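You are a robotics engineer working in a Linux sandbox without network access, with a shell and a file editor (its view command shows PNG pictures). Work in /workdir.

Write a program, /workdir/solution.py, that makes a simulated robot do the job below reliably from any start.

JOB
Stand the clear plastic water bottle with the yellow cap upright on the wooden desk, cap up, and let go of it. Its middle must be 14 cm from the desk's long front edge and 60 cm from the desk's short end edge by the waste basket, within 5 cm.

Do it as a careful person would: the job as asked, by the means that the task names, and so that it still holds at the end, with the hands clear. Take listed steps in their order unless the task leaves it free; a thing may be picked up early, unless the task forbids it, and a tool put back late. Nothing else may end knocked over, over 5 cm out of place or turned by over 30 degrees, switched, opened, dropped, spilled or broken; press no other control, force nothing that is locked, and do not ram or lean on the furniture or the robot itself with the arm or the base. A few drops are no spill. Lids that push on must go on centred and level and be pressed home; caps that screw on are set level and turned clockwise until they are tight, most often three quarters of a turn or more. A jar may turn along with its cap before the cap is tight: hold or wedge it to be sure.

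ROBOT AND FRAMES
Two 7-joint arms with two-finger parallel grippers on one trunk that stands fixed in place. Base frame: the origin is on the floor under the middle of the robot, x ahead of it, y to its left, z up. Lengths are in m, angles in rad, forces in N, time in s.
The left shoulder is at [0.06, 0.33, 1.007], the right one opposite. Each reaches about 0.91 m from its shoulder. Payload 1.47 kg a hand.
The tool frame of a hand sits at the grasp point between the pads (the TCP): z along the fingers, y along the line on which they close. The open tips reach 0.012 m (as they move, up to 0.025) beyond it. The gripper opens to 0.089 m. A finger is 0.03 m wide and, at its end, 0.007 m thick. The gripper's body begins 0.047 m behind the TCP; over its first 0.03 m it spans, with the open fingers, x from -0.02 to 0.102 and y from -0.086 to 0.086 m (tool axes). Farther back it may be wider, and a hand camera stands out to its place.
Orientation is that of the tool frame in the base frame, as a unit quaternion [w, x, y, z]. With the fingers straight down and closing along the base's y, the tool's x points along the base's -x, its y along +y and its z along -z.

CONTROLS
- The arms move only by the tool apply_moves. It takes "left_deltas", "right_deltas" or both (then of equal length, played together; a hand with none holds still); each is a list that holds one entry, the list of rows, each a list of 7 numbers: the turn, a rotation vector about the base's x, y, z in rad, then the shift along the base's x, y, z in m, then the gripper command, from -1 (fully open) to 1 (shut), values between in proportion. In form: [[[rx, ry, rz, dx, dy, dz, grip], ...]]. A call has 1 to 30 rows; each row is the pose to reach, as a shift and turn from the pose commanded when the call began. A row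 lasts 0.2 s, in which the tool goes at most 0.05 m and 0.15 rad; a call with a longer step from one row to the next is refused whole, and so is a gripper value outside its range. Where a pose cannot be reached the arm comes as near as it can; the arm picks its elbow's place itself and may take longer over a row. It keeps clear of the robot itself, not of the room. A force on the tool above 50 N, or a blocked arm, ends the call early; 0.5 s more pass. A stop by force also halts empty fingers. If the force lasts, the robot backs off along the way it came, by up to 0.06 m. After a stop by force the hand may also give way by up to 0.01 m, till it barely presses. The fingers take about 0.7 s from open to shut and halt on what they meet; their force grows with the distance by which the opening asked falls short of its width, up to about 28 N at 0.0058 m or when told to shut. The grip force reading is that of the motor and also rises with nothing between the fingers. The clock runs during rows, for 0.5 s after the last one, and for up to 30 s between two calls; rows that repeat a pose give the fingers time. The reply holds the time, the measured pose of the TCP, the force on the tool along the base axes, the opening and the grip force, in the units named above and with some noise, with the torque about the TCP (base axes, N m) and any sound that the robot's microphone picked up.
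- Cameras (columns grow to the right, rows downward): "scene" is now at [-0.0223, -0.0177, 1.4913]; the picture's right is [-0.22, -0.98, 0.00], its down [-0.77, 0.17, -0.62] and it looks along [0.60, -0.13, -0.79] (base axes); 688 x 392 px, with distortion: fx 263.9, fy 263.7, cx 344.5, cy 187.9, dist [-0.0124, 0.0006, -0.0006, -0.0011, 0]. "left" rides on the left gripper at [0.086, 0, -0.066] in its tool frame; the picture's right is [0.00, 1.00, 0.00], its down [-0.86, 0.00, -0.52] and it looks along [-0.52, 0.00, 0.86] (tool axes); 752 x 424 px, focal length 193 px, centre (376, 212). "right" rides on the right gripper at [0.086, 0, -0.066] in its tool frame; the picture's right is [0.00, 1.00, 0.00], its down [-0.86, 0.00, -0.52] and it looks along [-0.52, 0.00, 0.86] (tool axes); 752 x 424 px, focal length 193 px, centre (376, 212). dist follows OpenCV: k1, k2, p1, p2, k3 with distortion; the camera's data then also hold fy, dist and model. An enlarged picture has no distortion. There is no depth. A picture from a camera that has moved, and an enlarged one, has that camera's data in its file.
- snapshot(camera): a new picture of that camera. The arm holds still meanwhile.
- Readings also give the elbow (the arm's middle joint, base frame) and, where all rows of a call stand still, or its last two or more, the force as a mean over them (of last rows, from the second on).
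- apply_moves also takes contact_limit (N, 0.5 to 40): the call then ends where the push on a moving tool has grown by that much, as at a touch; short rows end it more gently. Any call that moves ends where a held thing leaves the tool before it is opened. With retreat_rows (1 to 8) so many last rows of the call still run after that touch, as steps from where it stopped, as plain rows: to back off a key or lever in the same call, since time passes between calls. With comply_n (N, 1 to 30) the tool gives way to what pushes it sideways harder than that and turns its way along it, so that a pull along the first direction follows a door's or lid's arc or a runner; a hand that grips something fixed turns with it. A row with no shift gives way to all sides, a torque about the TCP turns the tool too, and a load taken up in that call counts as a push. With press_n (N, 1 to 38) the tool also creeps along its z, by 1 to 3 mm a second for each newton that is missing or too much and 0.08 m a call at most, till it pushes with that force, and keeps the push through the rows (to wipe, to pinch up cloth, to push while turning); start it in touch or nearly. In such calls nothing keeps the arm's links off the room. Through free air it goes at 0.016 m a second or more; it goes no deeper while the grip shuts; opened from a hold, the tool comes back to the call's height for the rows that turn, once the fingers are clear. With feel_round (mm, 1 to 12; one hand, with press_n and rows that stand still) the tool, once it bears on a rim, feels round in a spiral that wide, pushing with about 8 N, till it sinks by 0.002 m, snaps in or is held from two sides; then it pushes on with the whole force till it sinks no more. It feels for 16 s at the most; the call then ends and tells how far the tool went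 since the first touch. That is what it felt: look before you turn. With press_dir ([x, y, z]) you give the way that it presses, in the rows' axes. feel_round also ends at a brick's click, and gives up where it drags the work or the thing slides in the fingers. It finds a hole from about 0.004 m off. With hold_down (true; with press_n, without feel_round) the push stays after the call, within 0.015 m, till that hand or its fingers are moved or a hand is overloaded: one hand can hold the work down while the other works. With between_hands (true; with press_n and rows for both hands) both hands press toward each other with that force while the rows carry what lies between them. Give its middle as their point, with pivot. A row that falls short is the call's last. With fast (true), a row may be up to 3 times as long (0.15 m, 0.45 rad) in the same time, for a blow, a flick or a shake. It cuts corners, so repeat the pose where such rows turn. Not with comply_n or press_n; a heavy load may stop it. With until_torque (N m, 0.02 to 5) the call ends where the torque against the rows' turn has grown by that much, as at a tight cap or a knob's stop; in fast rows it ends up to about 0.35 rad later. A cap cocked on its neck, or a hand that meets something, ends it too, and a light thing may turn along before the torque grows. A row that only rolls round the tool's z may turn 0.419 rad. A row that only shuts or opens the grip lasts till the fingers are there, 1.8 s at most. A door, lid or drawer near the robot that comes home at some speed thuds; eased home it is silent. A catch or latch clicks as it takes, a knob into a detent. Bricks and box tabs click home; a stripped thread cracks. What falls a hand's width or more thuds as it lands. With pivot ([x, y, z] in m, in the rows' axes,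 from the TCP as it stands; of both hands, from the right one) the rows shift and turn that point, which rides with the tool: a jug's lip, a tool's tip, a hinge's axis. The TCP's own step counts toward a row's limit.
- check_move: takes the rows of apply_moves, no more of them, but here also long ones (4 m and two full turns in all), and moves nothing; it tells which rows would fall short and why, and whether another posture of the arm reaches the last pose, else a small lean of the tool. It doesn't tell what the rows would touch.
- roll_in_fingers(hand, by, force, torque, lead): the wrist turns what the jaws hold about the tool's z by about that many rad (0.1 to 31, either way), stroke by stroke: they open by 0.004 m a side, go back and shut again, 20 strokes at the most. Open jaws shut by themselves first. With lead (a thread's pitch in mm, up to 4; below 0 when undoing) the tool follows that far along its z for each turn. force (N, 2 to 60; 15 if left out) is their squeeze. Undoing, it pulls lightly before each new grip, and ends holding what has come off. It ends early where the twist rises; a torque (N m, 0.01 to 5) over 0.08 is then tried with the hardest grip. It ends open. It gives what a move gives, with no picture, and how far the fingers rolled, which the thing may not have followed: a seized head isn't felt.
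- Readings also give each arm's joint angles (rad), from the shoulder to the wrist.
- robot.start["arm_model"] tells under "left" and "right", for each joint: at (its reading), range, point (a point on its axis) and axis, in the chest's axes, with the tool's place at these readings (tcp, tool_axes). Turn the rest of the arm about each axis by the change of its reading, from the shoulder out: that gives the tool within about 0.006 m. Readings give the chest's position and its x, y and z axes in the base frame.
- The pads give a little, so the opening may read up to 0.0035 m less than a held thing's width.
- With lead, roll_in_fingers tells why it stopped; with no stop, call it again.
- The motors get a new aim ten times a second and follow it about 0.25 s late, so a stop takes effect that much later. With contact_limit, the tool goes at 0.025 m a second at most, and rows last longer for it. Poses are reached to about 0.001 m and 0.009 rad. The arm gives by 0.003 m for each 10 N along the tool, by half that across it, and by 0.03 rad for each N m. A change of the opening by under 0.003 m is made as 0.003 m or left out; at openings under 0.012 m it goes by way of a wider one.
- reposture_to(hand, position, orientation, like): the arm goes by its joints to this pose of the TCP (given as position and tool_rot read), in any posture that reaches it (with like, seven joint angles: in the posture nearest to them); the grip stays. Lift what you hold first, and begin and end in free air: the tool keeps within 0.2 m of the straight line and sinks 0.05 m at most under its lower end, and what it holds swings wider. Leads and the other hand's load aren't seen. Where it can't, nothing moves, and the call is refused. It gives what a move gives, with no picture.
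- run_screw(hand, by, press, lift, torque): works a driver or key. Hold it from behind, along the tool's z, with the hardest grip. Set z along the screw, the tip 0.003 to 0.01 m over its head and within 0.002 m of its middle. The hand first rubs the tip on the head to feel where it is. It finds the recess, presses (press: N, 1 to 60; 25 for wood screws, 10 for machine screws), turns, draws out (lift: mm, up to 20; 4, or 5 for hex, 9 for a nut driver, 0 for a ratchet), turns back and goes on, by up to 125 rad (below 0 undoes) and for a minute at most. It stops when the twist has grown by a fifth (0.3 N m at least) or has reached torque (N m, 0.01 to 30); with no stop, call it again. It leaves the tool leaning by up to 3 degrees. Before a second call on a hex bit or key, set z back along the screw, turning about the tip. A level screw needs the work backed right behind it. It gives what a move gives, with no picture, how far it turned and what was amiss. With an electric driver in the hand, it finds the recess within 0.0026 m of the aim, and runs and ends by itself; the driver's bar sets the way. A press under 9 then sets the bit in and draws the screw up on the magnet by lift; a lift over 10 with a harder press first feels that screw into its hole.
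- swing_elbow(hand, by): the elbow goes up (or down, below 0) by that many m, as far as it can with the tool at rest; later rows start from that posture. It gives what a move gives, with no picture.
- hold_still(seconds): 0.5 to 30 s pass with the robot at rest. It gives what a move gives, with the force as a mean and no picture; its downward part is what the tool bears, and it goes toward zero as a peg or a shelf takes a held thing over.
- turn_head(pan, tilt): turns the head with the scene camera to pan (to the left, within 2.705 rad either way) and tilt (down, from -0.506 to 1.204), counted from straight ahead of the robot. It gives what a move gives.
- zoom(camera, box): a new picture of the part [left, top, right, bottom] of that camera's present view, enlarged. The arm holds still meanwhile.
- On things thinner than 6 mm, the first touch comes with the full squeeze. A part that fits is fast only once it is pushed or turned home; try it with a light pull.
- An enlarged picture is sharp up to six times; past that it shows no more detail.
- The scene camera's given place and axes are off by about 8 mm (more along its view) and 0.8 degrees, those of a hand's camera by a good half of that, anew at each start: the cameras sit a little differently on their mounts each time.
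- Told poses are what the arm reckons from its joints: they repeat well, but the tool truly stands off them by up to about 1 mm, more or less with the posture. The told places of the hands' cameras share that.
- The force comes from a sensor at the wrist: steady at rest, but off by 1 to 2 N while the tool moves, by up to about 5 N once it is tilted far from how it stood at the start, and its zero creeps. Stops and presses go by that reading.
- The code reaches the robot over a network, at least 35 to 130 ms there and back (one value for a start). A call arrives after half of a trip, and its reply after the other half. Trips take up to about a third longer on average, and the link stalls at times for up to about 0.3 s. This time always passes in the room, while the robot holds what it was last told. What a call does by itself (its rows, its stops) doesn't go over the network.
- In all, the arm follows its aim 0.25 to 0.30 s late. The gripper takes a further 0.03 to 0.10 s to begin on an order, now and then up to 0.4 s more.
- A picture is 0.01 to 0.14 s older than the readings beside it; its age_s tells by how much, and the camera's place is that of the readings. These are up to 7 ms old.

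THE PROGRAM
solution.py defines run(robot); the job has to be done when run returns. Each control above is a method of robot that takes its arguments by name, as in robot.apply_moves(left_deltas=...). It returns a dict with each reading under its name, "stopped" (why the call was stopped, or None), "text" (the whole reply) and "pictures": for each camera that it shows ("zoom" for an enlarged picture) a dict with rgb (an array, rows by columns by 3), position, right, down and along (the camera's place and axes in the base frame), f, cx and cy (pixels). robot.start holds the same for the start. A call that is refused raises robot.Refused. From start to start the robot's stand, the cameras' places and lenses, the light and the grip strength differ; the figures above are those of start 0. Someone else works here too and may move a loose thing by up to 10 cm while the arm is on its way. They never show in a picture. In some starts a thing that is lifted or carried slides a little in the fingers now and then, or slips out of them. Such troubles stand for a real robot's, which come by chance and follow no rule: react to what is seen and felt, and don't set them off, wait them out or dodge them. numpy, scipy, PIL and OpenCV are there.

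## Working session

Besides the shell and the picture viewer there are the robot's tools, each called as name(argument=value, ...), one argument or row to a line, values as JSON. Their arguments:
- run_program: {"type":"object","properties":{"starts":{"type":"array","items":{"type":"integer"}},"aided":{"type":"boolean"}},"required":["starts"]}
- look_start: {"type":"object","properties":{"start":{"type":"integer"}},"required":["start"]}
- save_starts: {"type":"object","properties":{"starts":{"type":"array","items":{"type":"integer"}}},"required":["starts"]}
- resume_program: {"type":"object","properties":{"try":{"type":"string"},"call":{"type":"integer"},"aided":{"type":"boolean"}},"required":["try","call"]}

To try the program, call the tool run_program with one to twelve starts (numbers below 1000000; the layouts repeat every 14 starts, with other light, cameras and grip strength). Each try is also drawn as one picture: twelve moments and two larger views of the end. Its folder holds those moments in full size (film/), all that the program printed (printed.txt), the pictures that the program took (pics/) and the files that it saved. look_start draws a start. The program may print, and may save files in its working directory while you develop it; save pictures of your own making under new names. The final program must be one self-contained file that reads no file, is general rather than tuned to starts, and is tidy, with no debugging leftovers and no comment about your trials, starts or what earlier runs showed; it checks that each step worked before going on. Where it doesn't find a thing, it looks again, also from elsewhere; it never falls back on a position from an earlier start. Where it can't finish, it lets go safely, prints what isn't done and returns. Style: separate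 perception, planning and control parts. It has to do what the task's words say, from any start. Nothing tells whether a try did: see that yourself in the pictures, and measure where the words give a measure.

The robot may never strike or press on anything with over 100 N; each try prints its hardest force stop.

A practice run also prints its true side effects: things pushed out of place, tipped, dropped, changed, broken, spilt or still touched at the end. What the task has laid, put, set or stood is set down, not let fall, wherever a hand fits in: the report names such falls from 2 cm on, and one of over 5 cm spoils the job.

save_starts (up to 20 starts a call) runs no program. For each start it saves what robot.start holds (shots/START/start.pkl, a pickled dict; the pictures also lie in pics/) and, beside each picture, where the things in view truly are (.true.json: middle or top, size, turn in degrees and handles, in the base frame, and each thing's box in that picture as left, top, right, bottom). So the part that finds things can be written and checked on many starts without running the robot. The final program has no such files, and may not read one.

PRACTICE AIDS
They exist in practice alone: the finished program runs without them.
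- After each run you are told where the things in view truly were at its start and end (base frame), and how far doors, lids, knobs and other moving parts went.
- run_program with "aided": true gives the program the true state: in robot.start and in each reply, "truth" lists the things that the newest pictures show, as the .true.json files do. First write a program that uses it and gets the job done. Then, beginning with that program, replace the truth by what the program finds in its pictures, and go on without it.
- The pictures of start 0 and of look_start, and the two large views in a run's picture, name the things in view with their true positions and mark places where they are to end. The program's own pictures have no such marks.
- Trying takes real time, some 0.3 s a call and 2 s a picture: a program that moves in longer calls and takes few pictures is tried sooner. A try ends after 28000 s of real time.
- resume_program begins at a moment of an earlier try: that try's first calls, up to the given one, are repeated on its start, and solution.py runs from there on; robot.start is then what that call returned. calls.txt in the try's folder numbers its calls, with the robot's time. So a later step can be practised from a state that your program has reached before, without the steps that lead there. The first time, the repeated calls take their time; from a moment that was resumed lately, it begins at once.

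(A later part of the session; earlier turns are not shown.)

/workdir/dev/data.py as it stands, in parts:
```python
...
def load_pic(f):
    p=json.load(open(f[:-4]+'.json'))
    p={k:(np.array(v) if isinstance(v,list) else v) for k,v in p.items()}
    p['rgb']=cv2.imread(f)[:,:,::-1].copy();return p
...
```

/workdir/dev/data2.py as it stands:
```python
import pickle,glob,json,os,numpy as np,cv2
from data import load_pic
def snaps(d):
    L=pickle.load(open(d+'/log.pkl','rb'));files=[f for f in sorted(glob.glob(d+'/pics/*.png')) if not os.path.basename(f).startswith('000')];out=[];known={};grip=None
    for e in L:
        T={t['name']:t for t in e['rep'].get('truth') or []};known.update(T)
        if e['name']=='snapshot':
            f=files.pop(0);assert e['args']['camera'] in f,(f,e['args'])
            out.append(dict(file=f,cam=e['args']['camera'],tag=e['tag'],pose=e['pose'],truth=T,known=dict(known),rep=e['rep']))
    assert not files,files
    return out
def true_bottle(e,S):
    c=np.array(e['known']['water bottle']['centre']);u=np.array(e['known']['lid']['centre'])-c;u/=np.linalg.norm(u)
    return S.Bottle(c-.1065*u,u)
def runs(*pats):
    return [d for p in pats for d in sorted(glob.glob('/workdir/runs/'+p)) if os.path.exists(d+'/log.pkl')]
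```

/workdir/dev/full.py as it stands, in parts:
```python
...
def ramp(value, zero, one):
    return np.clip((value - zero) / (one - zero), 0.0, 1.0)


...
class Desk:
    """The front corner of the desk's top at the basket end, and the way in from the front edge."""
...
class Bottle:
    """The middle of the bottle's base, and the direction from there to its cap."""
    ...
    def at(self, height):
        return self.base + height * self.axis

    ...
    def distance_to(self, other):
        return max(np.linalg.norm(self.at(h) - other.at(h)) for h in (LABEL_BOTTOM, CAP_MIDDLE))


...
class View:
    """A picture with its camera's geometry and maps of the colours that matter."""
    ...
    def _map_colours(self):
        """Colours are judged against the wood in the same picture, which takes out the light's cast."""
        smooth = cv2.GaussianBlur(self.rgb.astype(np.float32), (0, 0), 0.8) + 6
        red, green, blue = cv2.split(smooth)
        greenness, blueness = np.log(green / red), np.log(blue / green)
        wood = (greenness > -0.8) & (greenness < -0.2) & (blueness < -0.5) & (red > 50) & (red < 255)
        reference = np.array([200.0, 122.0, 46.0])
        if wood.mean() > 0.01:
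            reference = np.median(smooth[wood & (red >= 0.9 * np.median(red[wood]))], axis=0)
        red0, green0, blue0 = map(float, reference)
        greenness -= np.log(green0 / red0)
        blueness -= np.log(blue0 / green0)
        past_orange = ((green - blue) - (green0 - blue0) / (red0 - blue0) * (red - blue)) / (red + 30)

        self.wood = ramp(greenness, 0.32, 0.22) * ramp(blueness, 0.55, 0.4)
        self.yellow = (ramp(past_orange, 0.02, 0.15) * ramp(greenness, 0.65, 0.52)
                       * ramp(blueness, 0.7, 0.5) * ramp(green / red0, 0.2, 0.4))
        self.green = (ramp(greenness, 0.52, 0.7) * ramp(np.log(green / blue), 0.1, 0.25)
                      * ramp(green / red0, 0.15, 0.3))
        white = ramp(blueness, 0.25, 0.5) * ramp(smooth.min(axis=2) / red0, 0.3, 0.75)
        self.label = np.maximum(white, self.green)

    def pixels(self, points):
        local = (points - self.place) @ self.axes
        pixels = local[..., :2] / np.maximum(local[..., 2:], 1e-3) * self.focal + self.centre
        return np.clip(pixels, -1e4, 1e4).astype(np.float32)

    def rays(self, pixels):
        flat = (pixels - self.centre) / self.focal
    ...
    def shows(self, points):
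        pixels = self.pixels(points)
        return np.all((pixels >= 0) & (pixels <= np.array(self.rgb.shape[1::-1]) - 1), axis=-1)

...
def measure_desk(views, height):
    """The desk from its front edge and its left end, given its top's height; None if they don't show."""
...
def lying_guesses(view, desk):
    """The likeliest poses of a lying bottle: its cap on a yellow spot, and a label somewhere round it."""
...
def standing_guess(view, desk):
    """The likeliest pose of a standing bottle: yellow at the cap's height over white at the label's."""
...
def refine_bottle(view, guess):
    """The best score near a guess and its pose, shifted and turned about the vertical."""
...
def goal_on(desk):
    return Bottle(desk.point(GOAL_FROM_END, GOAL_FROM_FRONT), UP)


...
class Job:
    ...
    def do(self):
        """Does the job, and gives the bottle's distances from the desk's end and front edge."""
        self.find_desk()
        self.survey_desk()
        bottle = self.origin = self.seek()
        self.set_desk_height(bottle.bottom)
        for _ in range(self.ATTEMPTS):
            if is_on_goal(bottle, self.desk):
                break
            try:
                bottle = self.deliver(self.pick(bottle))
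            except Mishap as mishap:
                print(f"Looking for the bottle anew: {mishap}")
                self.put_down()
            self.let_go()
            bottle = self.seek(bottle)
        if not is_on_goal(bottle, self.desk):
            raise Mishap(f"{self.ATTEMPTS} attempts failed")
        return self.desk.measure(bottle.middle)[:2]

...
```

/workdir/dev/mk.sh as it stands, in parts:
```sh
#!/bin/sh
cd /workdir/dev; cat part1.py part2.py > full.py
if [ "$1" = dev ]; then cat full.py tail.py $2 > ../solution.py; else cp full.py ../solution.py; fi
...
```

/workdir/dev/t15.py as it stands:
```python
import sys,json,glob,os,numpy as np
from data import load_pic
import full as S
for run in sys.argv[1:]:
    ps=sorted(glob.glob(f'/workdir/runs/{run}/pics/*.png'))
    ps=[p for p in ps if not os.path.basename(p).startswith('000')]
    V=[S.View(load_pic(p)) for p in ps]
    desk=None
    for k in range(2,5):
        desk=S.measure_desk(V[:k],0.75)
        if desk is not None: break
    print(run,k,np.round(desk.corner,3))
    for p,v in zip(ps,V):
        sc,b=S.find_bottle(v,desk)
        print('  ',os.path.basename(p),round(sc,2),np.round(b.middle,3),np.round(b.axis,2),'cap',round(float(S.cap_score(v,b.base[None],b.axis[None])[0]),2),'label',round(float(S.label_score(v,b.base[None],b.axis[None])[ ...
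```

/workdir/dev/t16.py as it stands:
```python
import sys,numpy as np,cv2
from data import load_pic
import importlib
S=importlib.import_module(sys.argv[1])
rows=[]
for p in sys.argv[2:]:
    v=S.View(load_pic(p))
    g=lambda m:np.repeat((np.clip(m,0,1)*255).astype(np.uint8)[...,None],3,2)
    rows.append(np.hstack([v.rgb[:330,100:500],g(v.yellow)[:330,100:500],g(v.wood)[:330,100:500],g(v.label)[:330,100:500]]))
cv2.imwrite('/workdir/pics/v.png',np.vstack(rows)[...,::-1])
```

View /workdir/pics/v.png

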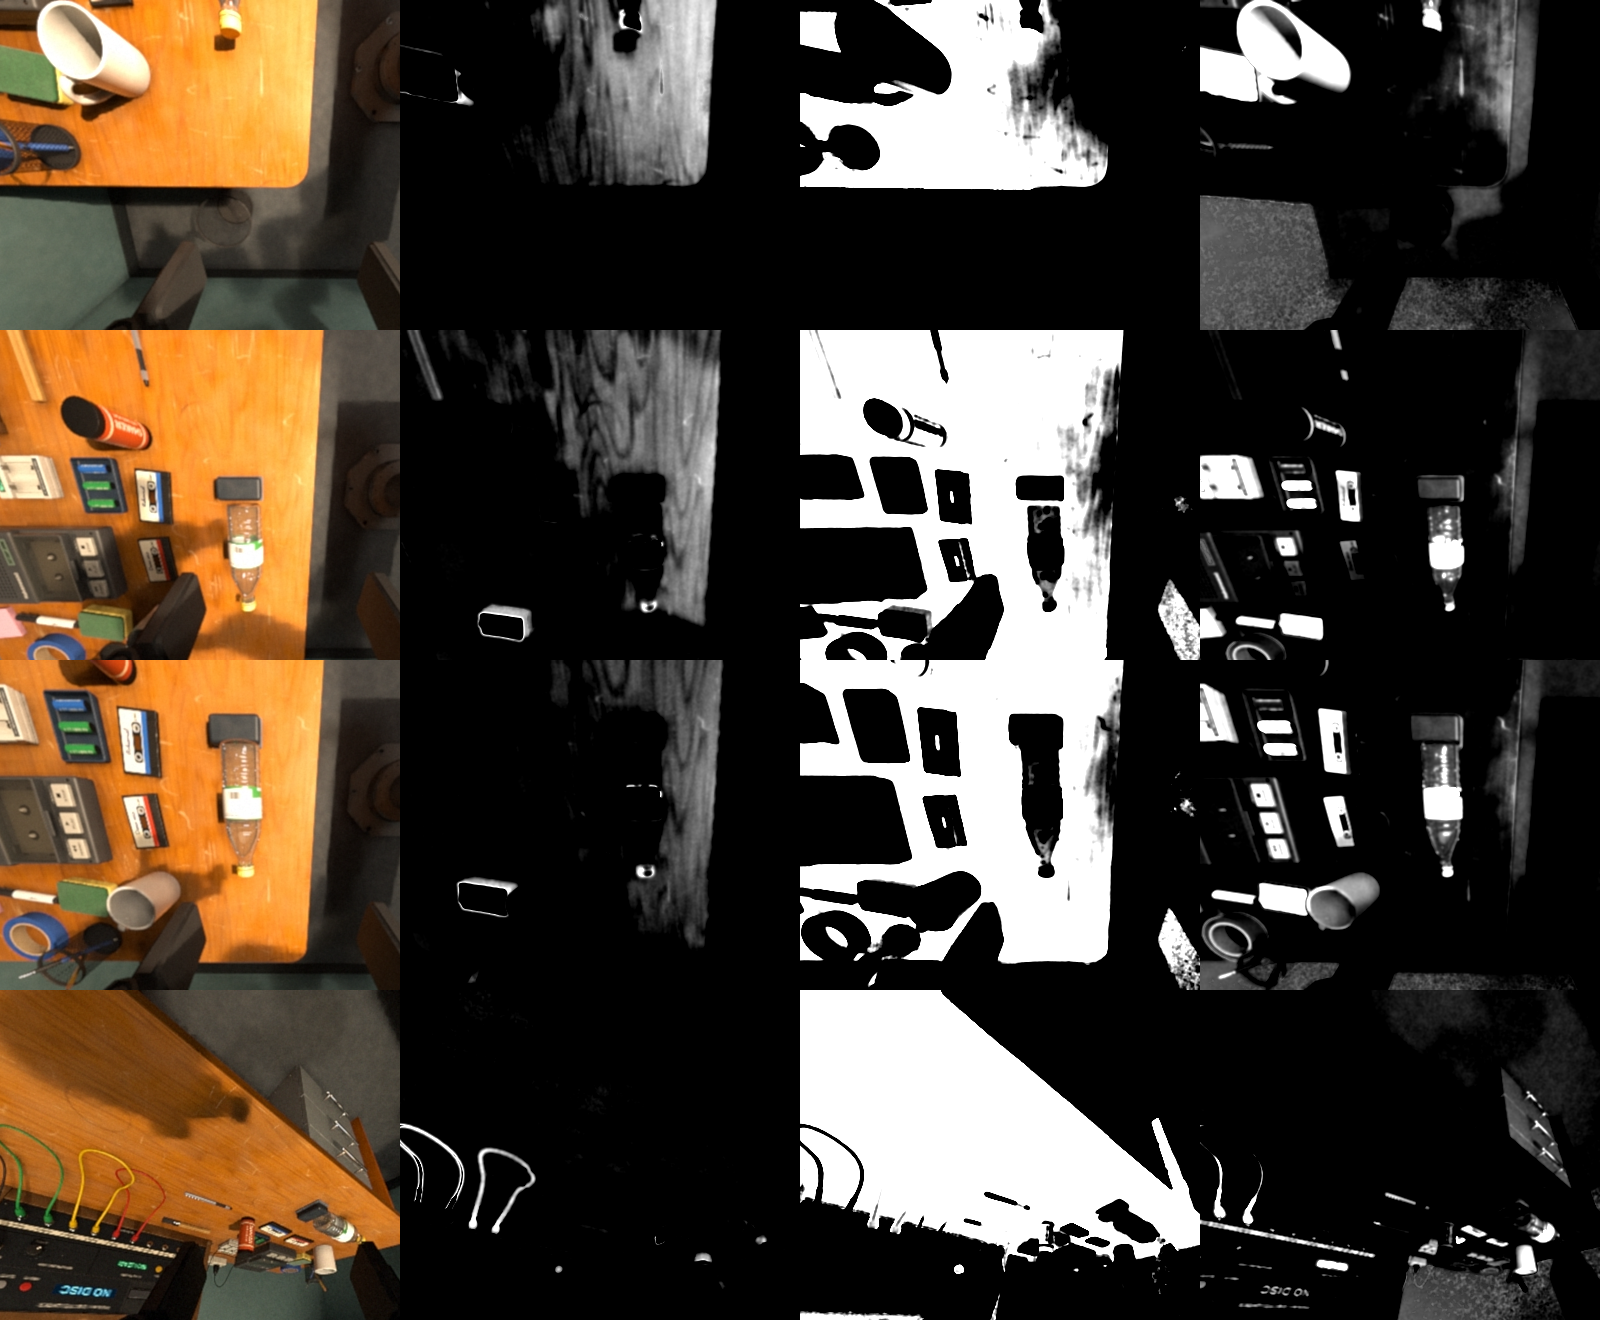

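```bash
cd /workdir/dev; cat data.py; for f in t12.py t13.py t14.py; do echo "== $f"; cat $f; done; nproc; ls /workdir/runs | wc -l
```

```text
import pickle,glob,json,os,numpy as np,cv2
def load_pic(f):
    p=json.load(open(f[:-4]+'.json'))
    p={k:(np.array(v) if isinstance(v,list) else v) for k,v in p.items()}
    p['rgb']=cv2.imread(f)[:,:,::-1].copy();return p
def entries(d):
    L=pickle.load(open(d+'/log.pkl','rb'));files=sorted(glob.glob(d+'/pics/*.png'));out=[];known={}
    byc={}
    for f in files: byc.setdefault(os.path.basename(f)[4:-4],[]).append(f)
    for e in L:
        T={t['name']:t for t in e['rep'].get('truth') or []};known.update(T)
        for c in e['pics']:
            if not byc.get(c): continue
            out.append(dict(file=byc[c].pop(0),cam=c,tag=e['tag'],pose=e['pose'],truth=T,known=dict(known),rep=e['rep']))
    return out
def axis(e):
    c=np.array(e['known']['water bottle']['centre']);u=np.array(e['known']['lid']['centre'])-c
    return c,u/np.linalg.norm(u)
if __name__=='__main__':
    import sys
    for i,e in enumerate(entries(sys.argv[1])): print(i,e['file'],e['tag'])
== t12.py
from data2 import *
import full as S,sys
from full import *
from draw import *
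ims=[]
for d,n in (('010_start35','007_left'),('010_start35','037_left'),('010_start34','043_right'),('010_start33','007_left')):
    e=[e for e in snaps('../runs/'+d) if n in e['file']][0]
    v=View(load_pic(e['file']));T=true_bottle(e,S);s,b=refine_bottle(v,T);rgb=v.rgb
    px=v.pixels(b.at(CAP_MIDDLE)[None])[0].astype(int);print(d,n,s,rgb[px[1],px[0]],rgb[px[1],px[0]+int(0.03*193/np.linalg.norm(b.at(.2)-v.place))],np.median(rgb[v.wood>.9],axis=0))
    ims.append(draw(S,v,b,size=300))
    for m in (v.yellow,v.label):
        v.rgb=np.repeat((m*255).astype(np.uint8)[...,None],3,2);ims.append(draw(S,v,b,size=300))
sheet(ims,3)
== t13.py
from data2 import *
import full as S,full_old as O,sys,time
from full import *
from multiprocessing import Pool
def one(e):
    k=e['known'];top=np.array(k['side desk front']['top'])
    if 'lid' not in k: return None
    T=true_bottle(e,S);c=np.array(k['water bottle']['centre'])
    if k['water bottle']['tilt']<5: T=Bottle(c-.1065*UP,UP)
    pic=load_pic(e['file']);v=View(pic);D=Desk(top+[-.14,.58,0],np.array([1.,0,0]))
    vis='water bottle' in e['truth'] and 'lid' in e['truth'] and v.shows(T.at(CAP_MIDDLE)[None])[0]
    t=time.time();F=[refine_bottle(v,g) for g in lying_guesses(v,D)+[standing_guess(v,D)]];t=time.time()-t
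    good=max([s for s,b in F if b.distance_to(T)<.035],default=0);bad=max([s for s,b in F if b.distance_to(T)>=.035],default=0)
    st,_=refine_bottle(v,T)
    so,bo=O.find_bottle(O.View(pic),O.Desk(D.corner,D.inward));so=so if bo is not None and T.distance_to(bo)<.035 else -so
    ab=0
    for G in(Bottle(D.point(.6,.14),UP),Bottle(D.point(.45,.131,.032),np.array([0,1.,0])),Bottle(D.point(.52,.16,.032),np.array([.6,.8,0]))):
        if G.distance_to(T)>.06:
            s,b=refine_bottle(v,G)
            if b.distance_to(G)<.02: ab=max(ab,s)
    return e['file'][14:],e['tag'],vis,T.stands,st,good,bad,so,ab,t
E=[e for d in runs(*sys.argv[1:]) for e in snaps(d) if e['tag'] in('seek','aim')]
cv2.setNumThreads(1)
R=[r for r in Pool(os.cpu_count()).map(one,E) if r];pickle.dump(R,open('/tmp/t13.pkl','wb'))
print(len(R),'time',np.mean([r[-1] for r in R]))
print('false',np.sort([r[6] for r in R])[::-1][:12].round(2),[r[0] for r in sorted(R,key=lambda r:-r[6])[:4]])
print('absent',np.sort([r[8] for r in R])[::-1][:12].round(2),[r[0] for r in sorted(R,key=lambda r:-r[8])[:4]])
print('missed')
for r in R:
    if r[4]>.45 and r[5]<r[4]-.08 or r[7]>max(r[5]+.05,.45): print(r[0],r[1],r[2],r[3],np.round(r[4:8],2))
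print('improved',sum(r[5]>max(r[7]+.05,.47) for r in R))
== t14.py
from data2 import *
import sys,types
src=open('full.py').read()
E=[e for d in runs('008*','010*') for e in snaps(d) if e['tag'] in('seek','aim') and 'lid' in e['truth'] and 'water bottle' in e['truth']]
import full as S0
res=[]
for pen in (0,.03,.05,.08):
    S=types.ModuleType('m');sys.modules['m']=S;exec(src.replace('past_orange -= 0.08','past_orange -= %f'%pen),S.__dict__)
    r=[]
    for e in E:
        pic=load_pic(e['file'])
        if (pic['rgb'][...,0]>=250).mean()<0.004: r.append(np.nan);continue
        T=true_bottle(e,S);v=S.View(pic)
        r.append(S.refine_bottle(v,T)[0])
    res.append(r)
res=np.array(res).T
ok=np.abs(res[:,0]-res[:,3])>0.04
for e,r in zip(np.array(E)[ok],res[ok]): print(e['file'][14:].replace('/pics',''),r.round(2))
2
89
```

```bash
cd /workdir/dev; cat > t17.py <<'E'
import glob,os,numpy as np
from PIL import Image
out={}
for d in sorted(glob.glob('/workdir/runs/*_start*')):
    ps=[p for p in sorted(glob.glob(d+'/pics/*_left.png')) if not os.path.basename(p).startswith('000')]
    if not ps: continue
    st=int(d.split('start')[-1])
    r=[]
    for p in [d+'/pics/000_left.png']+ps[:2]:
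        a=np.array(Image.open(p).convert('RGB')).astype(float)[:330]+6
        R,G,B=a.transpose(2,0,1)
        w=(G/R>.45)&(G/R<.85)&(B/G<.6)&(R>60)
        r.append((np.mean(R[w]>=259),np.percentile(G[w],97)-6,np.median(R[w])-6))
    out[st]=(os.path.basename(d),r)
for st,(d,r) in sorted(out.items(),key=lambda kv:-kv[1][1][1][0])[:25]:
    print(d,' | '.join('%.2f g%3d r%3d'%x for x in r))
print(len(out))
E
python t17.py
```

```text
015_start105 0.70 g198 r254 | 0.54 g209 r253 | 0.27 g185 r229
012_start35 0.70 g188 r254 | 0.37 g188 r243 | 0.43 g185 r244
006_start2 0.19 g173 r213 | 0.24 g187 r227 | 0.22 g184 r219
014_start53 0.12 g163 r205 | 0.23 g185 r226 | 0.18 g176 r218
013_start44 0.23 g186 r215 | 0.23 g191 r226 | 0.24 g184 r221
010_start32 0.01 g151 r188 | 0.19 g181 r216 | 0.12 g174 r205
014_start54 0.09 g170 r200 | 0.16 g188 r221 | 0.10 g176 r214
008_start24 0.02 g176 r224 | 0.11 g188 r215 | 0.00 g167 r195
015_start102 0.00 g144 r185 | 0.06 g162 r200 | 0.00 g145 r182
008_start31 0.00 g150 r185 | 0.03 g163 r194 | 0.11 g169 r202
008_start26 0.08 g165 r193 | 0.03 g169 r199 | 0.01 g164 r197
014_start55 0.14 g177 r198 | 0.03 g177 r207 | 0.13 g183 r212
012_start38 0.00 g139 r171 | 0.02 g159 r188 | 0.01 g154 r185
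013_start50 0.00 g156 r177 | 0.02 g174 r199 | 0.00 g163 r190
015_start107 0.00 g152 r177 | 0.01 g168 r187 | 0.00 g155 r180
009_start21 0.00 g158 r195 | 0.00 g166 r198 | 0.05 g168 r200
015_start100 0.00 g145 r187 | 0.00 g159 r190 | 0.07 g162 r198
015_start103 0.00 g141 r165 | 0.00 g155 r184 | 0.00 g152 r185
003_start5 0.00 g140 r170 | 0.00 g146 r198 | 0.00 g157 r187
007_start4 0.00 g134 r176 | 0.00 g140 r182 | 0.00 g131 r174
003_start7 0.00 g138 r165 | 0.00 g131 r171 | 0.00 g127 r141
013_start43 0.00 g104 r138 | 0.00 g133 r155 | 0.00 g133 r164
013_start52 0.00 g145 r175 | 0.00 g168 r193 | 0.00 g160 r188
011_start40 0.00 g148 r179 | 0.00 g152 r173 | 0.01 g159 r183
014_start57 0.00 g129 r161 | 0.00 g154 r172 | 0.00 g144 r167
66
```

```bash
cd /workdir/dev; cp full.py full_v1.py; cp part1.py part1_v1.py; cp part2.py part2_v1.py
python - <<'E'
s=open('part1.py').read()
old=s[s.index('        red0, green0, blue0 = map(float, reference)'):s.index('    def pixels(self, points):')]
new='''        red0, green0, blue0 = map(float, reference)

        # Under a bright light red burns out first; it is then at least that of the wood round about.
        burnt = ramp(red, 250.0, 258.0)
        red = np.maximum(red, burnt * cv2.medianBlur(self.rgb[..., 1], 31) * red0 / green0)
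        greenness = np.log(green / red * red0 / green0)
        blueness -= np.log(blue0 / green0)
        past_orange = ((green - blue) - (green0 - blue0) / (red0 - blue0) * (red - blue)) / (red + 30)

        self.wood = np.maximum(ramp(greenness, 0.32, 0.22), burnt) * ramp(blueness, 0.55, 0.4)
        yellow = (ramp(past_orange, 0.02, 0.15) * ramp(greenness, 0.65, 0.52)
                  * ramp(blueness, 0.7, 0.5) * ramp(green / red0, 0.2, 0.4))
        self.yellow = np.maximum(yellow, burnt * ramp(green, 225.0, 245.0) * ramp(green - blue, 35.0, 65.0))
        self.green = (ramp(greenness, 0.52, 0.7) * ramp(np.log(green / blue), 0.1, 0.25)
                      * ramp(green / red0, 0.15, 0.3))
        white = ramp(blueness, 0.25, 0.5) * ramp(smooth.min(axis=2) / red0, 0.3, 0.75)
        self.label = np.maximum(white, self.green)

'''
open('part1.py','w').write(s.replace(old,new))
E
cat part1.py part2.py > full.py
R=/workdir/runs/015_start105/pics; python t16.py full $R/005_left.png $R/018_left.png $R/034_left.png $R/041_left.png && python t15.py 015_start105 && echo ok
```

```text
015_start105 2 [0.549 0.445 0.75 ]
   005_left.png 0.35 [0.949 0.265 0.796] [-0.99 -0.12  0.  ] cap 0.11 label 0.61
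   007_left.png 0.79 [0.677 0.098 0.785] [0.01 1.   0.  ] cap 0.81 label 0.78
   011_left.png 0.27 [0.93  0.266 0.792] [-1.   -0.07  0.  ] cap 0.11 label 0.42
   012_left.png 0.3 [0.952 0.262 0.794] [-0.99 -0.13  0.  ] cap 0.07 label 0.56
   013_right.png 0.45 [0.682 0.115 0.776] [0.01 1.   0.  ] cap 0.22 label 0.64
   015_right.png 0.46 [0.682 0.114 0.776] [0.01 1.   0.  ] cap 0.23 label 0.63
   018_left.png 0.71 [0.676 0.093 0.788] [0.01 1.   0.  ] cap 0.72 label 0.71
   022_right.png 0.21 [ 1.086 -0.541  0.778] [0.17 0.98 0.  ] cap 0.47 label 0.14
   024_left.png 0.74 [0.677 0.099 0.786] [0.01 1.   0.  ] cap 0.75 label 0.74
   027_right.png 0.23 [ 1.106 -0.53   0.791] [-0.16  0.99  0.  ] cap 0.59 label 0.14
   031_left.png 0.37 [ 1.193 -0.662  0.773] [-0.06  1.    0.  ] cap 0.22 label 0.47
   034_left.png 0.77 [0.677 0.097 0.785] [0.01 1.   0.  ] cap 0.77 label 0.77
   038_left.png 0.79 [0.676 0.099 0.786] [0.02 1.   0.  ] cap 0.84 label 0.76
   041_left.png 0.68 [0.676 0.099 0.784] [-0.02  1.    0.  ] cap 0.5 label 0.79
   046_left.png 0.11 [0.69  0.124 0.777] [-0.53 -0.85  0.  ] cap 0.45 label 0.05
   053_right.png 0.26 [ 1.202 -0.564  0.776] [-0.65  0.76  0.  ] cap 0.19 label 0.29
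   057_right.png 0.26 [ 1.237 -0.524  0.769] [-0.68  0.73  0.  ] cap 0.28 label 0.25
   061_left.png 0.42 [ 1.138 -0.587  0.781] [-0.07  1.    0.  ] cap 0.32 label 0.47
   062_right.png 0.75 [ 0.693 -0.154  0.854] [0. 0. 1.] cap 0.92 label 0.68
ok
```

View /workdir/pics/v.png

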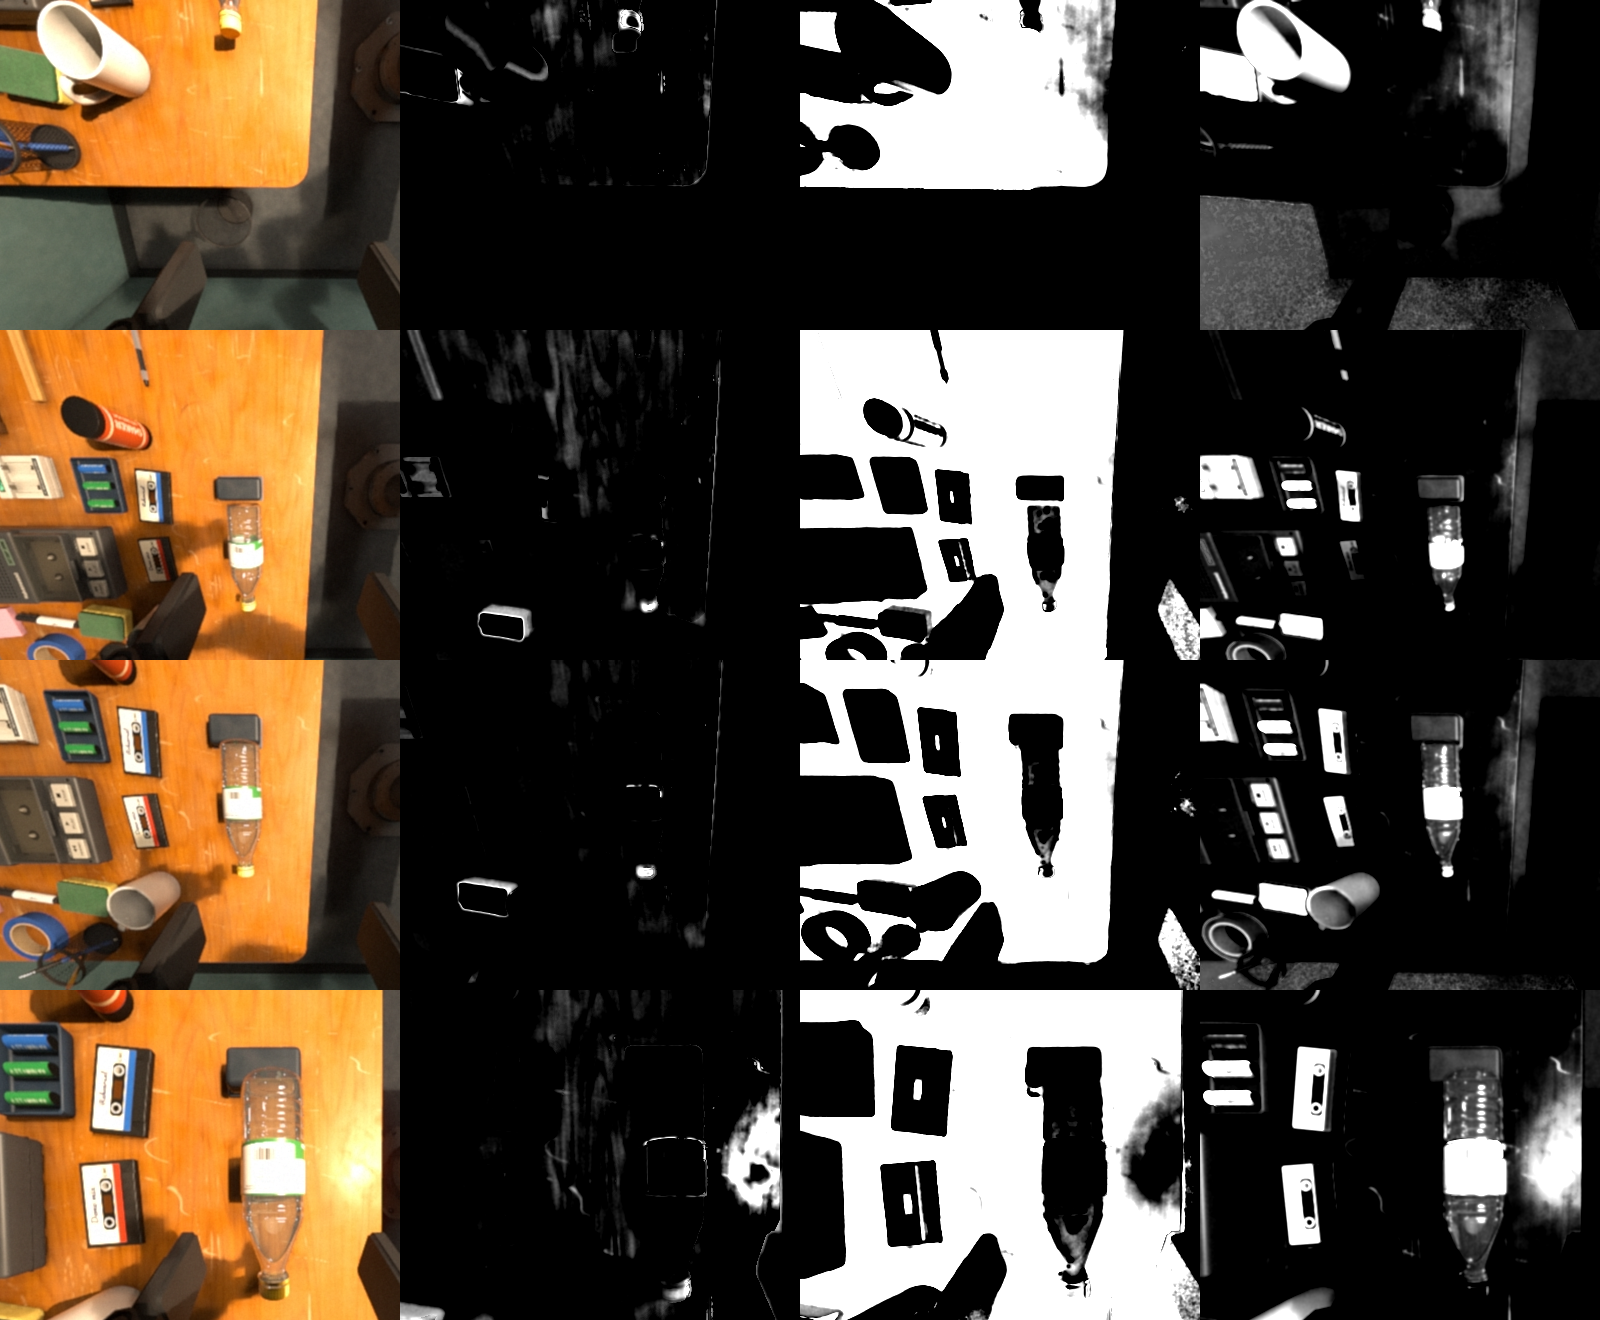

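```bash
cd /workdir/dev; cat > t18.py <<'E'
from data2 import *
import full as N,full_v1 as O,sys,time
from multiprocessing import Pool
cv2.setNumThreads(1)
UP=N.UP
def g97(f):
    a=cv2.imread(f)[:330,:,::-1].astype(float)+6;R,G,B=a.transpose(2,0,1)
    w=(G/R>.45)&(G/R<.85)&(B/G<.6)&(R>60);return np.percentile(G[w],97)-6
def gained(f,g):
    p=load_pic(f);p['rgb']=np.clip(p['rgb']*g,0,255).astype(np.uint8);return p
def desk_job(a):
    d,target=a
    E=[e for e in snaps(d) if e['tag']=='survey_desk'][:2]
    if len(E)<2: return None
    g=max(1,target/g97(E[0]['file'])) if target else 1
    top=np.array(E[-1]['known']['side desk front']['top']) if 'side desk front' in E[-1]['known'] else None
    if top is None: return None
    out=[]
    for S in(O,N):
        V=[S.View(gained(e['file'],g)) for e in E];r=[]
        for k in(1,2):
            D=S.measure_desk(V[:k],.75)
            r.append(np.nan if D is None else np.linalg.norm((S.goal_on(D).base-top-[0,-.02,0])[:2]))
        out.append(r)
    return os.path.basename(d),g,out
def bottle_job(a):
    e,g=a
    k=e['known'];top=np.array(k['side desk front']['top'])
    if 'lid' not in k: return None
    out=[]
    for S in(O,N):
        T=true_bottle(e,S);c=np.array(k['water bottle']['centre'])
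        if k['water bottle']['tilt']<5: T=S.Bottle(c-.1065*UP,UP)
        v=S.View(gained(e['file'],g));D=S.Desk(top+[-.14,.58,0],np.array([1.,0,0]))
        vis='water bottle' in e['truth'] and 'lid' in e['truth'] and v.shows(T.at(S.CAP_MIDDLE)[None])[0]
        F=[S.refine_bottle(v,q) for q in S.lying_guesses(v,D)+[S.standing_guess(v,D)]]
        good=max([(s,b.distance_to(T)) for s,b in F if b.distance_to(T)<.035],default=(0,np.nan));bad=max([s for s,b in F if b.distance_to(T)>=.035],default=0)
        out.append((good[0],bad,good[1]))
    return e['file'][14:].replace('/pics',''),e['tag'],vis,g,out
if __name__=='__main__':
    D=runs('010*','011*','012*','013*','014*')
    if sys.argv[1]=='desk':
        for target in(0,210,235):
            R=[r for r in Pool(2).map(desk_job,[(d,target) for d in D]) if r];A=np.array([r[2] for r in R])
            print(target,len(R),'fail',np.isnan(A).sum(0).tolist(),'max',np.nanmax(A,0).round(3).tolist(),'mean',np.nanmean(A,0).round(4).tolist())
    else:
        target=float(sys.argv[2]);J=[]
        for d in D:
            E=snaps(d);s=[e for e in E if e['tag']=='survey_desk']
            if not s: continue
            b=g97(s[0]['file'])
            if not target and b<160: continue
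            g=max(1,target/b) if target else 1
            J+=[(e,g) for e in E if e['tag'] in('seek','aim')][:7]
        R=[r for r in Pool(2).map(bottle_job,J) if r];pickle.dump(R,open('/tmp/t18_%d.pkl'%target,'wb'))
        A=np.array([r[4] for r in R]);vis=np.array([r[2] for r in R]);left=np.array(['left' in r[0] for r in R])
        print(len(R))
        for i,n in enumerate(('old','new')):
            m=vis&left
            print(n,'true left pct',np.percentile(A[m,i,0],[5,10,25,50]).round(2),'right',np.percentile(A[vis&~left,i,0],[5,10,25,50]).round(2),'false',np.sort(A[:,i,1])[::-1][:8].round(2),'err',np.nanpercentile(A[m,i,2],[50,95]).round(4))
        for r in R:
            (a,b,_),(c,d,_)=r[4]
            if (c<a-.07 and a>.45) or d>.46: print(r[0],r[1],round(r[3],2),np.round([a,b,c,d],2))
E
time python t18.py desk; time python t18.py bottle 0
```

```text
0 35 fail [[3, 0], [0, 0]] max [[0.023, 0.014], [0.037, 0.014]] mean [[0.0068, 0.0068], [0.0087, 0.007]]
210 35 fail [[11, 0], [0, 0]] max [[0.181, 0.304], [0.026, 0.015]] mean [[0.1106, 0.0589], [0.0096, 0.0077]]
235 35 fail [[3, 1], [0, 0]] max [[0.273, 0.298], [0.016, 0.015]] mean [[0.1786, 0.1631], [0.008, 0.0074]]
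66
old true left pct [0.   0.   0.64 0.74] right [0.   0.04 0.5  0.52] false [0.44 0.44 0.42 0.41 0.41 0.4  0.38 0.37] err [0.0087 0.0161]
new true left pct [0.   0.   0.71 0.78] right [0.   0.04 0.5  0.52] false [0.53 0.49 0.46 0.42 0.41 0.4  0.39 0.39] err [0.0079 0.0147]
010_start32/015_left.png aim 1 [0.8  0.27 0.86 0.53]
010_start32/017_left.png aim 1 [0.79 0.34 0.79 0.46]
013_start50/014_left.png aim 1 [0.78 0.23 0.84 0.49]
real	0m18.347s
user	0m30.984s
sys	0m2.013s

real	1m24.798s
user	2m36.269s
sys	0m1.309s
```

```bash
cd /workdir/dev; cat > t19.py <<'E'
from t18 import *
ims=[]
for n in sys.argv[1:]:
    n,g=(n.split(':')+['1'])[:2];d,f=n.split('/')
    e=[e for e in snaps('../runs/'+d) if f in e['file']][0];S=N
    top=np.array(e['known']['side desk front']['top']);T=true_bottle(e,S)
    v=S.View(gained(e['file'],float(g)));D=S.Desk(top+[-.14,.58,0],np.array([1.,0,0]))
    F=[S.refine_bottle(v,q) for q in S.lying_guesses(v,D)+[S.standing_guess(v,D)]]
    s,b=max([(s,b) for s,b in F if b.distance_to(T)>=.035],key=lambda p:p[0])
    row=[]
    for m in(v.rgb.copy(),np.repeat((v.yellow*255).astype(np.uint8)[...,None],3,2)):
        for h,c in((.207,(255,0,0)),(.088,(0,0,255))):
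            cv2.circle(m,tuple(int(x) for x in v.pixels(b.at(h)[None])[0]),9,c,2)
        row.append(m)
    ims.append(np.hstack(row));print(n,s,b.stands)
cv2.imwrite('/workdir/pics/v.png',np.vstack(ims)[...,::-1])
E
python t19.py 010_start32/015_left 010_start32/017_left 013_start50/014_left && echo ok
```

```text
010_start32/015_left 0.5347674571889053 False
010_start32/017_left 0.4607479587980514 False
013_start50/014_left 0.4912047073177051 False
ok
```

View /workdir/pics/v.png

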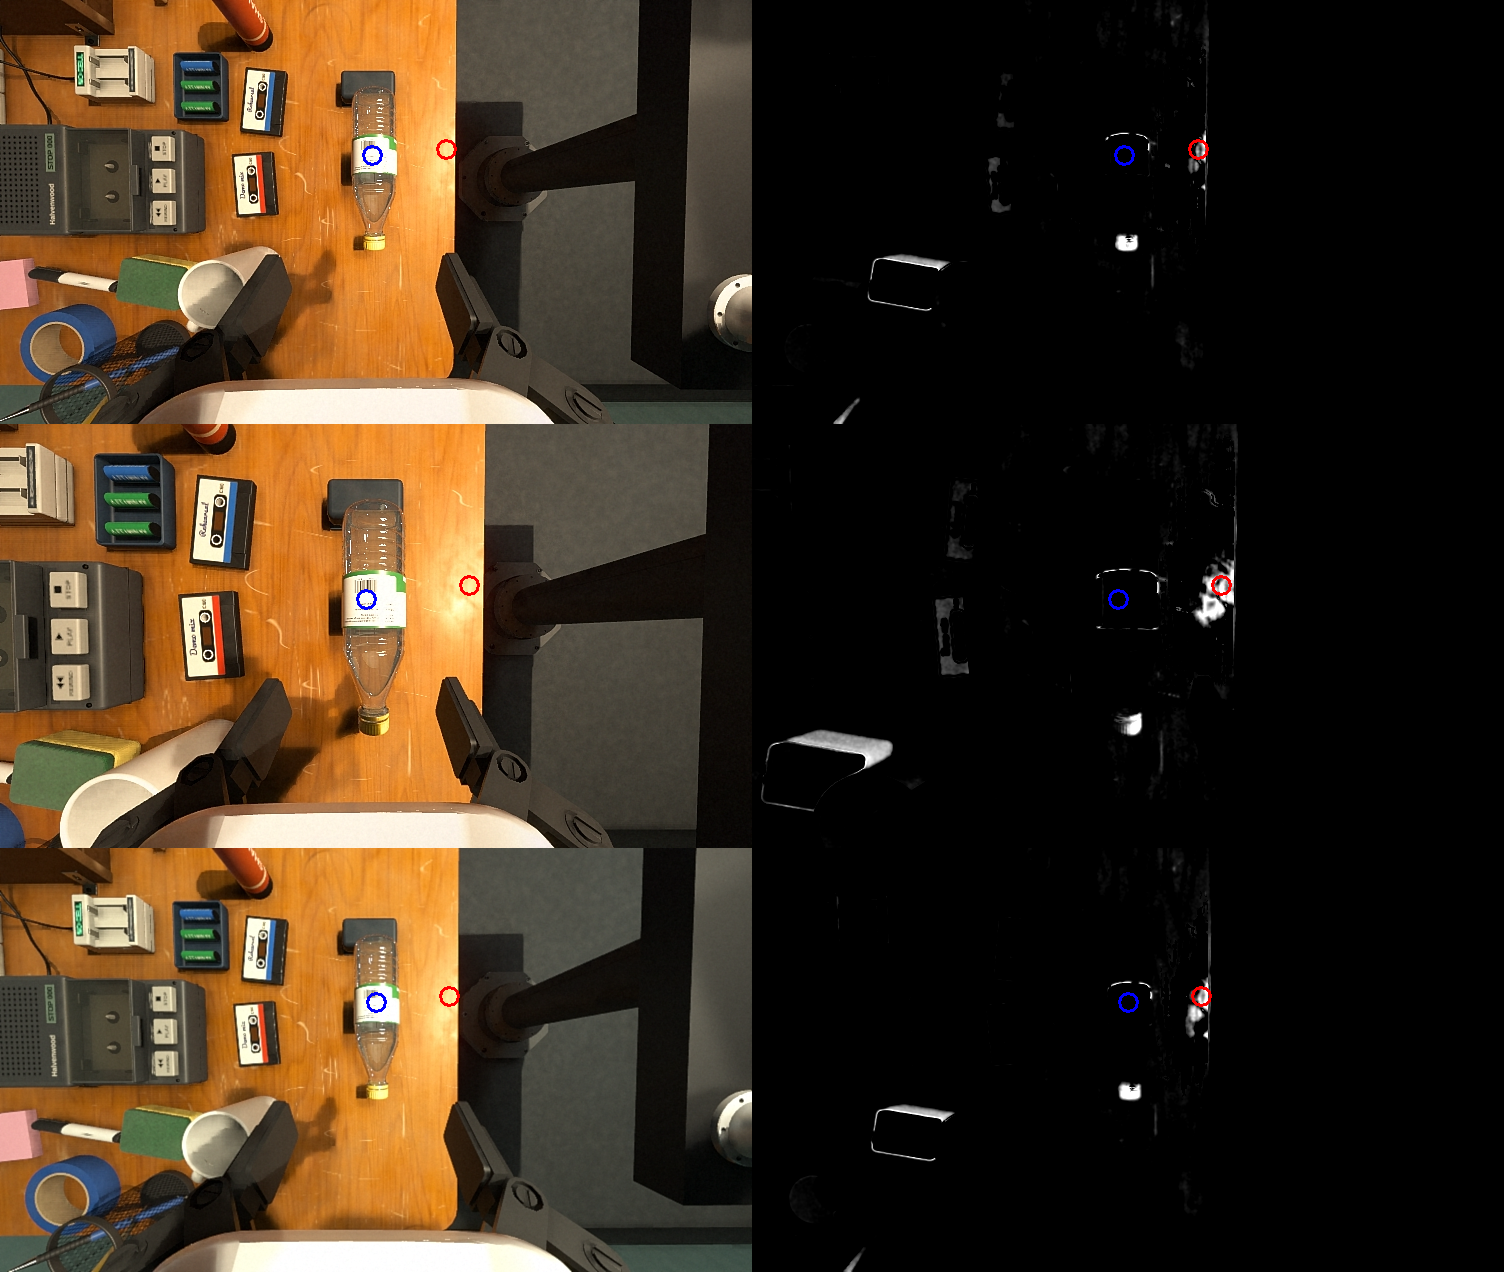

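```bash
cd /workdir/dev; python - <<'E'
s=open('part1.py').read()
s=s.replace('''        red = np.maximum(red, burnt * cv2.medianBlur(self.rgb[..., 1], 31) * red0 / green0)
''','''        green_about = maximum_filter(cv2.medianBlur(self.rgb[..., 1], 31), 9)
        red = np.maximum(red, burnt * green_about * red0 / green0)
''')
s=s.replace('''        self.yellow = np.maximum(yellow, burnt * ramp(green, 225.0, 245.0) * ramp(green - blue, 35.0, 65.0))
''','''        burnt_yellow = burnt * ramp(green - green_about, 35.0, 60.0) * ramp(green - blue, 35.0, 65.0)
        self.yellow = np.maximum(yellow, burnt_yellow)
''')
open('part1.py','w').write(s)
E
cat part1.py part2.py > full.py; python t15.py 015_start105 | grep left; python t18.py desk; python t18.py bottle 0; time python t18.py bottle 215
```

```text
   005_left.png 0.3 [0.884 0.232 0.795] [-0.97 -0.26  0.  ] cap 0.15 label 0.41
   007_left.png 0.8 [0.677 0.098 0.785] [0. 1. 0.] cap 0.85 label 0.78
   011_left.png 0.19 [0.85  0.248 0.787] [0.92 0.39 0.  ] cap 0.23 label 0.17
   012_left.png 0.26 [0.877 0.238 0.8  ] [-0.92 -0.39  0.  ] cap 0.11 label 0.37
   018_left.png 0.72 [0.676 0.093 0.788] [0.01 1.   0.  ] cap 0.73 label 0.71
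   024_left.png 0.74 [0.677 0.098 0.785] [0. 1. 0.] cap 0.74 label 0.73
   031_left.png 0.37 [ 1.193 -0.662  0.773] [-0.06  1.    0.  ] cap 0.22 label 0.47
   034_left.png 0.79 [0.677 0.097 0.785] [0. 1. 0.] cap 0.8 label 0.77
   038_left.png 0.8 [0.675 0.099 0.785] [0.01 1.   0.  ] cap 0.85 label 0.76
   041_left.png 0.68 [0.676 0.099 0.784] [-0.02  1.    0.  ] cap 0.51 label 0.78
   046_left.png 0.0 [0.45  0.502 0.858] [0. 0. 1.] cap 0.0 label 0.0
   061_left.png 0.42 [ 1.138 -0.587  0.781] [-0.07  1.    0.  ] cap 0.32 label 0.47
0 35 fail [[3, 0], [0, 0]] max [[0.023, 0.014], [0.037, 0.014]] mean [[0.0068, 0.0068], [0.0087, 0.007]]
210 35 fail [[11, 0], [0, 0]] max [[0.181, 0.304], [0.026, 0.015]] mean [[0.1106, 0.0589], [0.0096, 0.0077]]
235 35 fail [[3, 1], [0, 0]] max [[0.273, 0.298], [0.016, 0.015]] mean [[0.1786, 0.1631], [0.008, 0.0074]]
66
old true left pct [0.   0.   0.64 0.74] right [0.   0.04 0.5  0.52] false [0.44 0.44 0.42 0.41 0.41 0.4  0.38 0.37] err [0.0087 0.0161]
new true left pct [0.   0.   0.72 0.78] right [0.   0.04 0.5  0.53] false [0.41 0.4  0.38 0.38 0.38 0.37 0.36 0.34] err [0.0079 0.0147]
232
old true left pct [0.   0.   0.   0.57] right [0.   0.   0.43 0.49] false [0.71 0.63 0.49 0.47 0.47 0.46 0.46 0.45] err [0.0103 0.0207]
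new true left pct [0.   0.   0.68 0.73] right [0.   0.   0.43 0.52] false [0.72 0.64 0.51 0.51 0.49 0.49 0.47 0.46] err [0.0099 0.0186]
010_start36/008_right.png seek 1.64 [0.52 0.35 0.52 0.49]
011_start34/037_left.png aim 1.79 [0.65 0.4  0.43 0.27]
011_start36/008_right.png seek 1.64 [0.52 0.32 0.52 0.49]
012_start34/031_right.png seek 1.79 [0.43 0.47 0.   0.47]
012_start34/037_left.png aim 1.79 [0.61 0.35 0.48 0.27]
012_start38/032_left.png seek 1.35 [0.   0.63 0.   0.64]
012_start38/033_right.png seek 1.35 [0.   0.71 0.   0.72]
012_start39/008_right.png seek 1.82 [0.   0.42 0.   0.51]
014_start58/044_left.png seek 1.41 [0.   0.46 0.   0.51]
real	4m23.670s
user	8m36.346s
sys	0m3.371s
```

```bash
cd /workdir/dev; python t19.py 012_start38/032_left:1.35 012_start38/033_right:1.35 012_start39/008_right:1.82 && echo ok; cat t11.py t10.py | head -60
```

```text
012_start38/032_left 0.642614698670804 False
012_start38/033_right 0.71930292700491 False
012_start39/008_right 0.5089718413636356 False
ok
from data2 import *
import full as S,sys
from full import *
for d in runs(*sys.argv[1:]):
    for e in snaps(d):
        if e['tag'] in('seek','aim') :
            v=View(load_pic(e['file']));T=true_bottle(e,S)
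            c=np.array(e['known']['water bottle']['centre'])
            if e['known']['water bottle']['tilt']<5: T=Bottle(c-.1065*UP,UP)
            if not v.shows(T.at(CAP_MIDDLE)[None])[0]: continue
            s,b=refine_bottle(v,T)
            print(d[-7:],e['file'][-13:].split('/')[-1],e['tag'],'stand' if T.stands else 'lie','%.2f cap %.2f label %.2f'%(s,cap_score(v,b.base[None],b.axis[None])[0],label_score(v,b.base[None],b.axis[None])[0]))
from data2 import *
import full as S
from full import *
def hem_score(view,bottle):
    heights, spans = (grid.ravel() for grid in np.meshgrid(np.arange(-0.0115, 0.005, 0.001), np.linspace(-0.9,0.9,19)))
    bases = bottle.base+np.outer(np.arange(-0.015,0.0151,0.001),bottle.axis)
    axes=np.broadcast_to(bottle.axis,bases.shape)
    green = view.sample(view.green, band_points(view, bases, axes, LABEL_RADIUS, LABEL_BOTTOM + heights, spans))
    sc=green[:,heights>0].mean(axis=1)-green[:,heights<0].mean(axis=1)
    return sc.max(),sc.argmax()-15
for d in runs('007*','008*'):
    for e in snaps(d):
        if e['tag']=='take':
            v=View(load_pic(e['file']));T=true_bottle(e,S)
            c=np.array(e['truth']['water bottle']['centre']);T=Bottle(c-.1065*T.axis,T.axis)
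            print(d[-11:],e['file'][-13:-10],*['%.2f/%3d'%hem_score(v,T.shifted(sh*T.axis)) for sh in(0,0.03,-0.03,0.045,0.06,-.06,0.08)])
```

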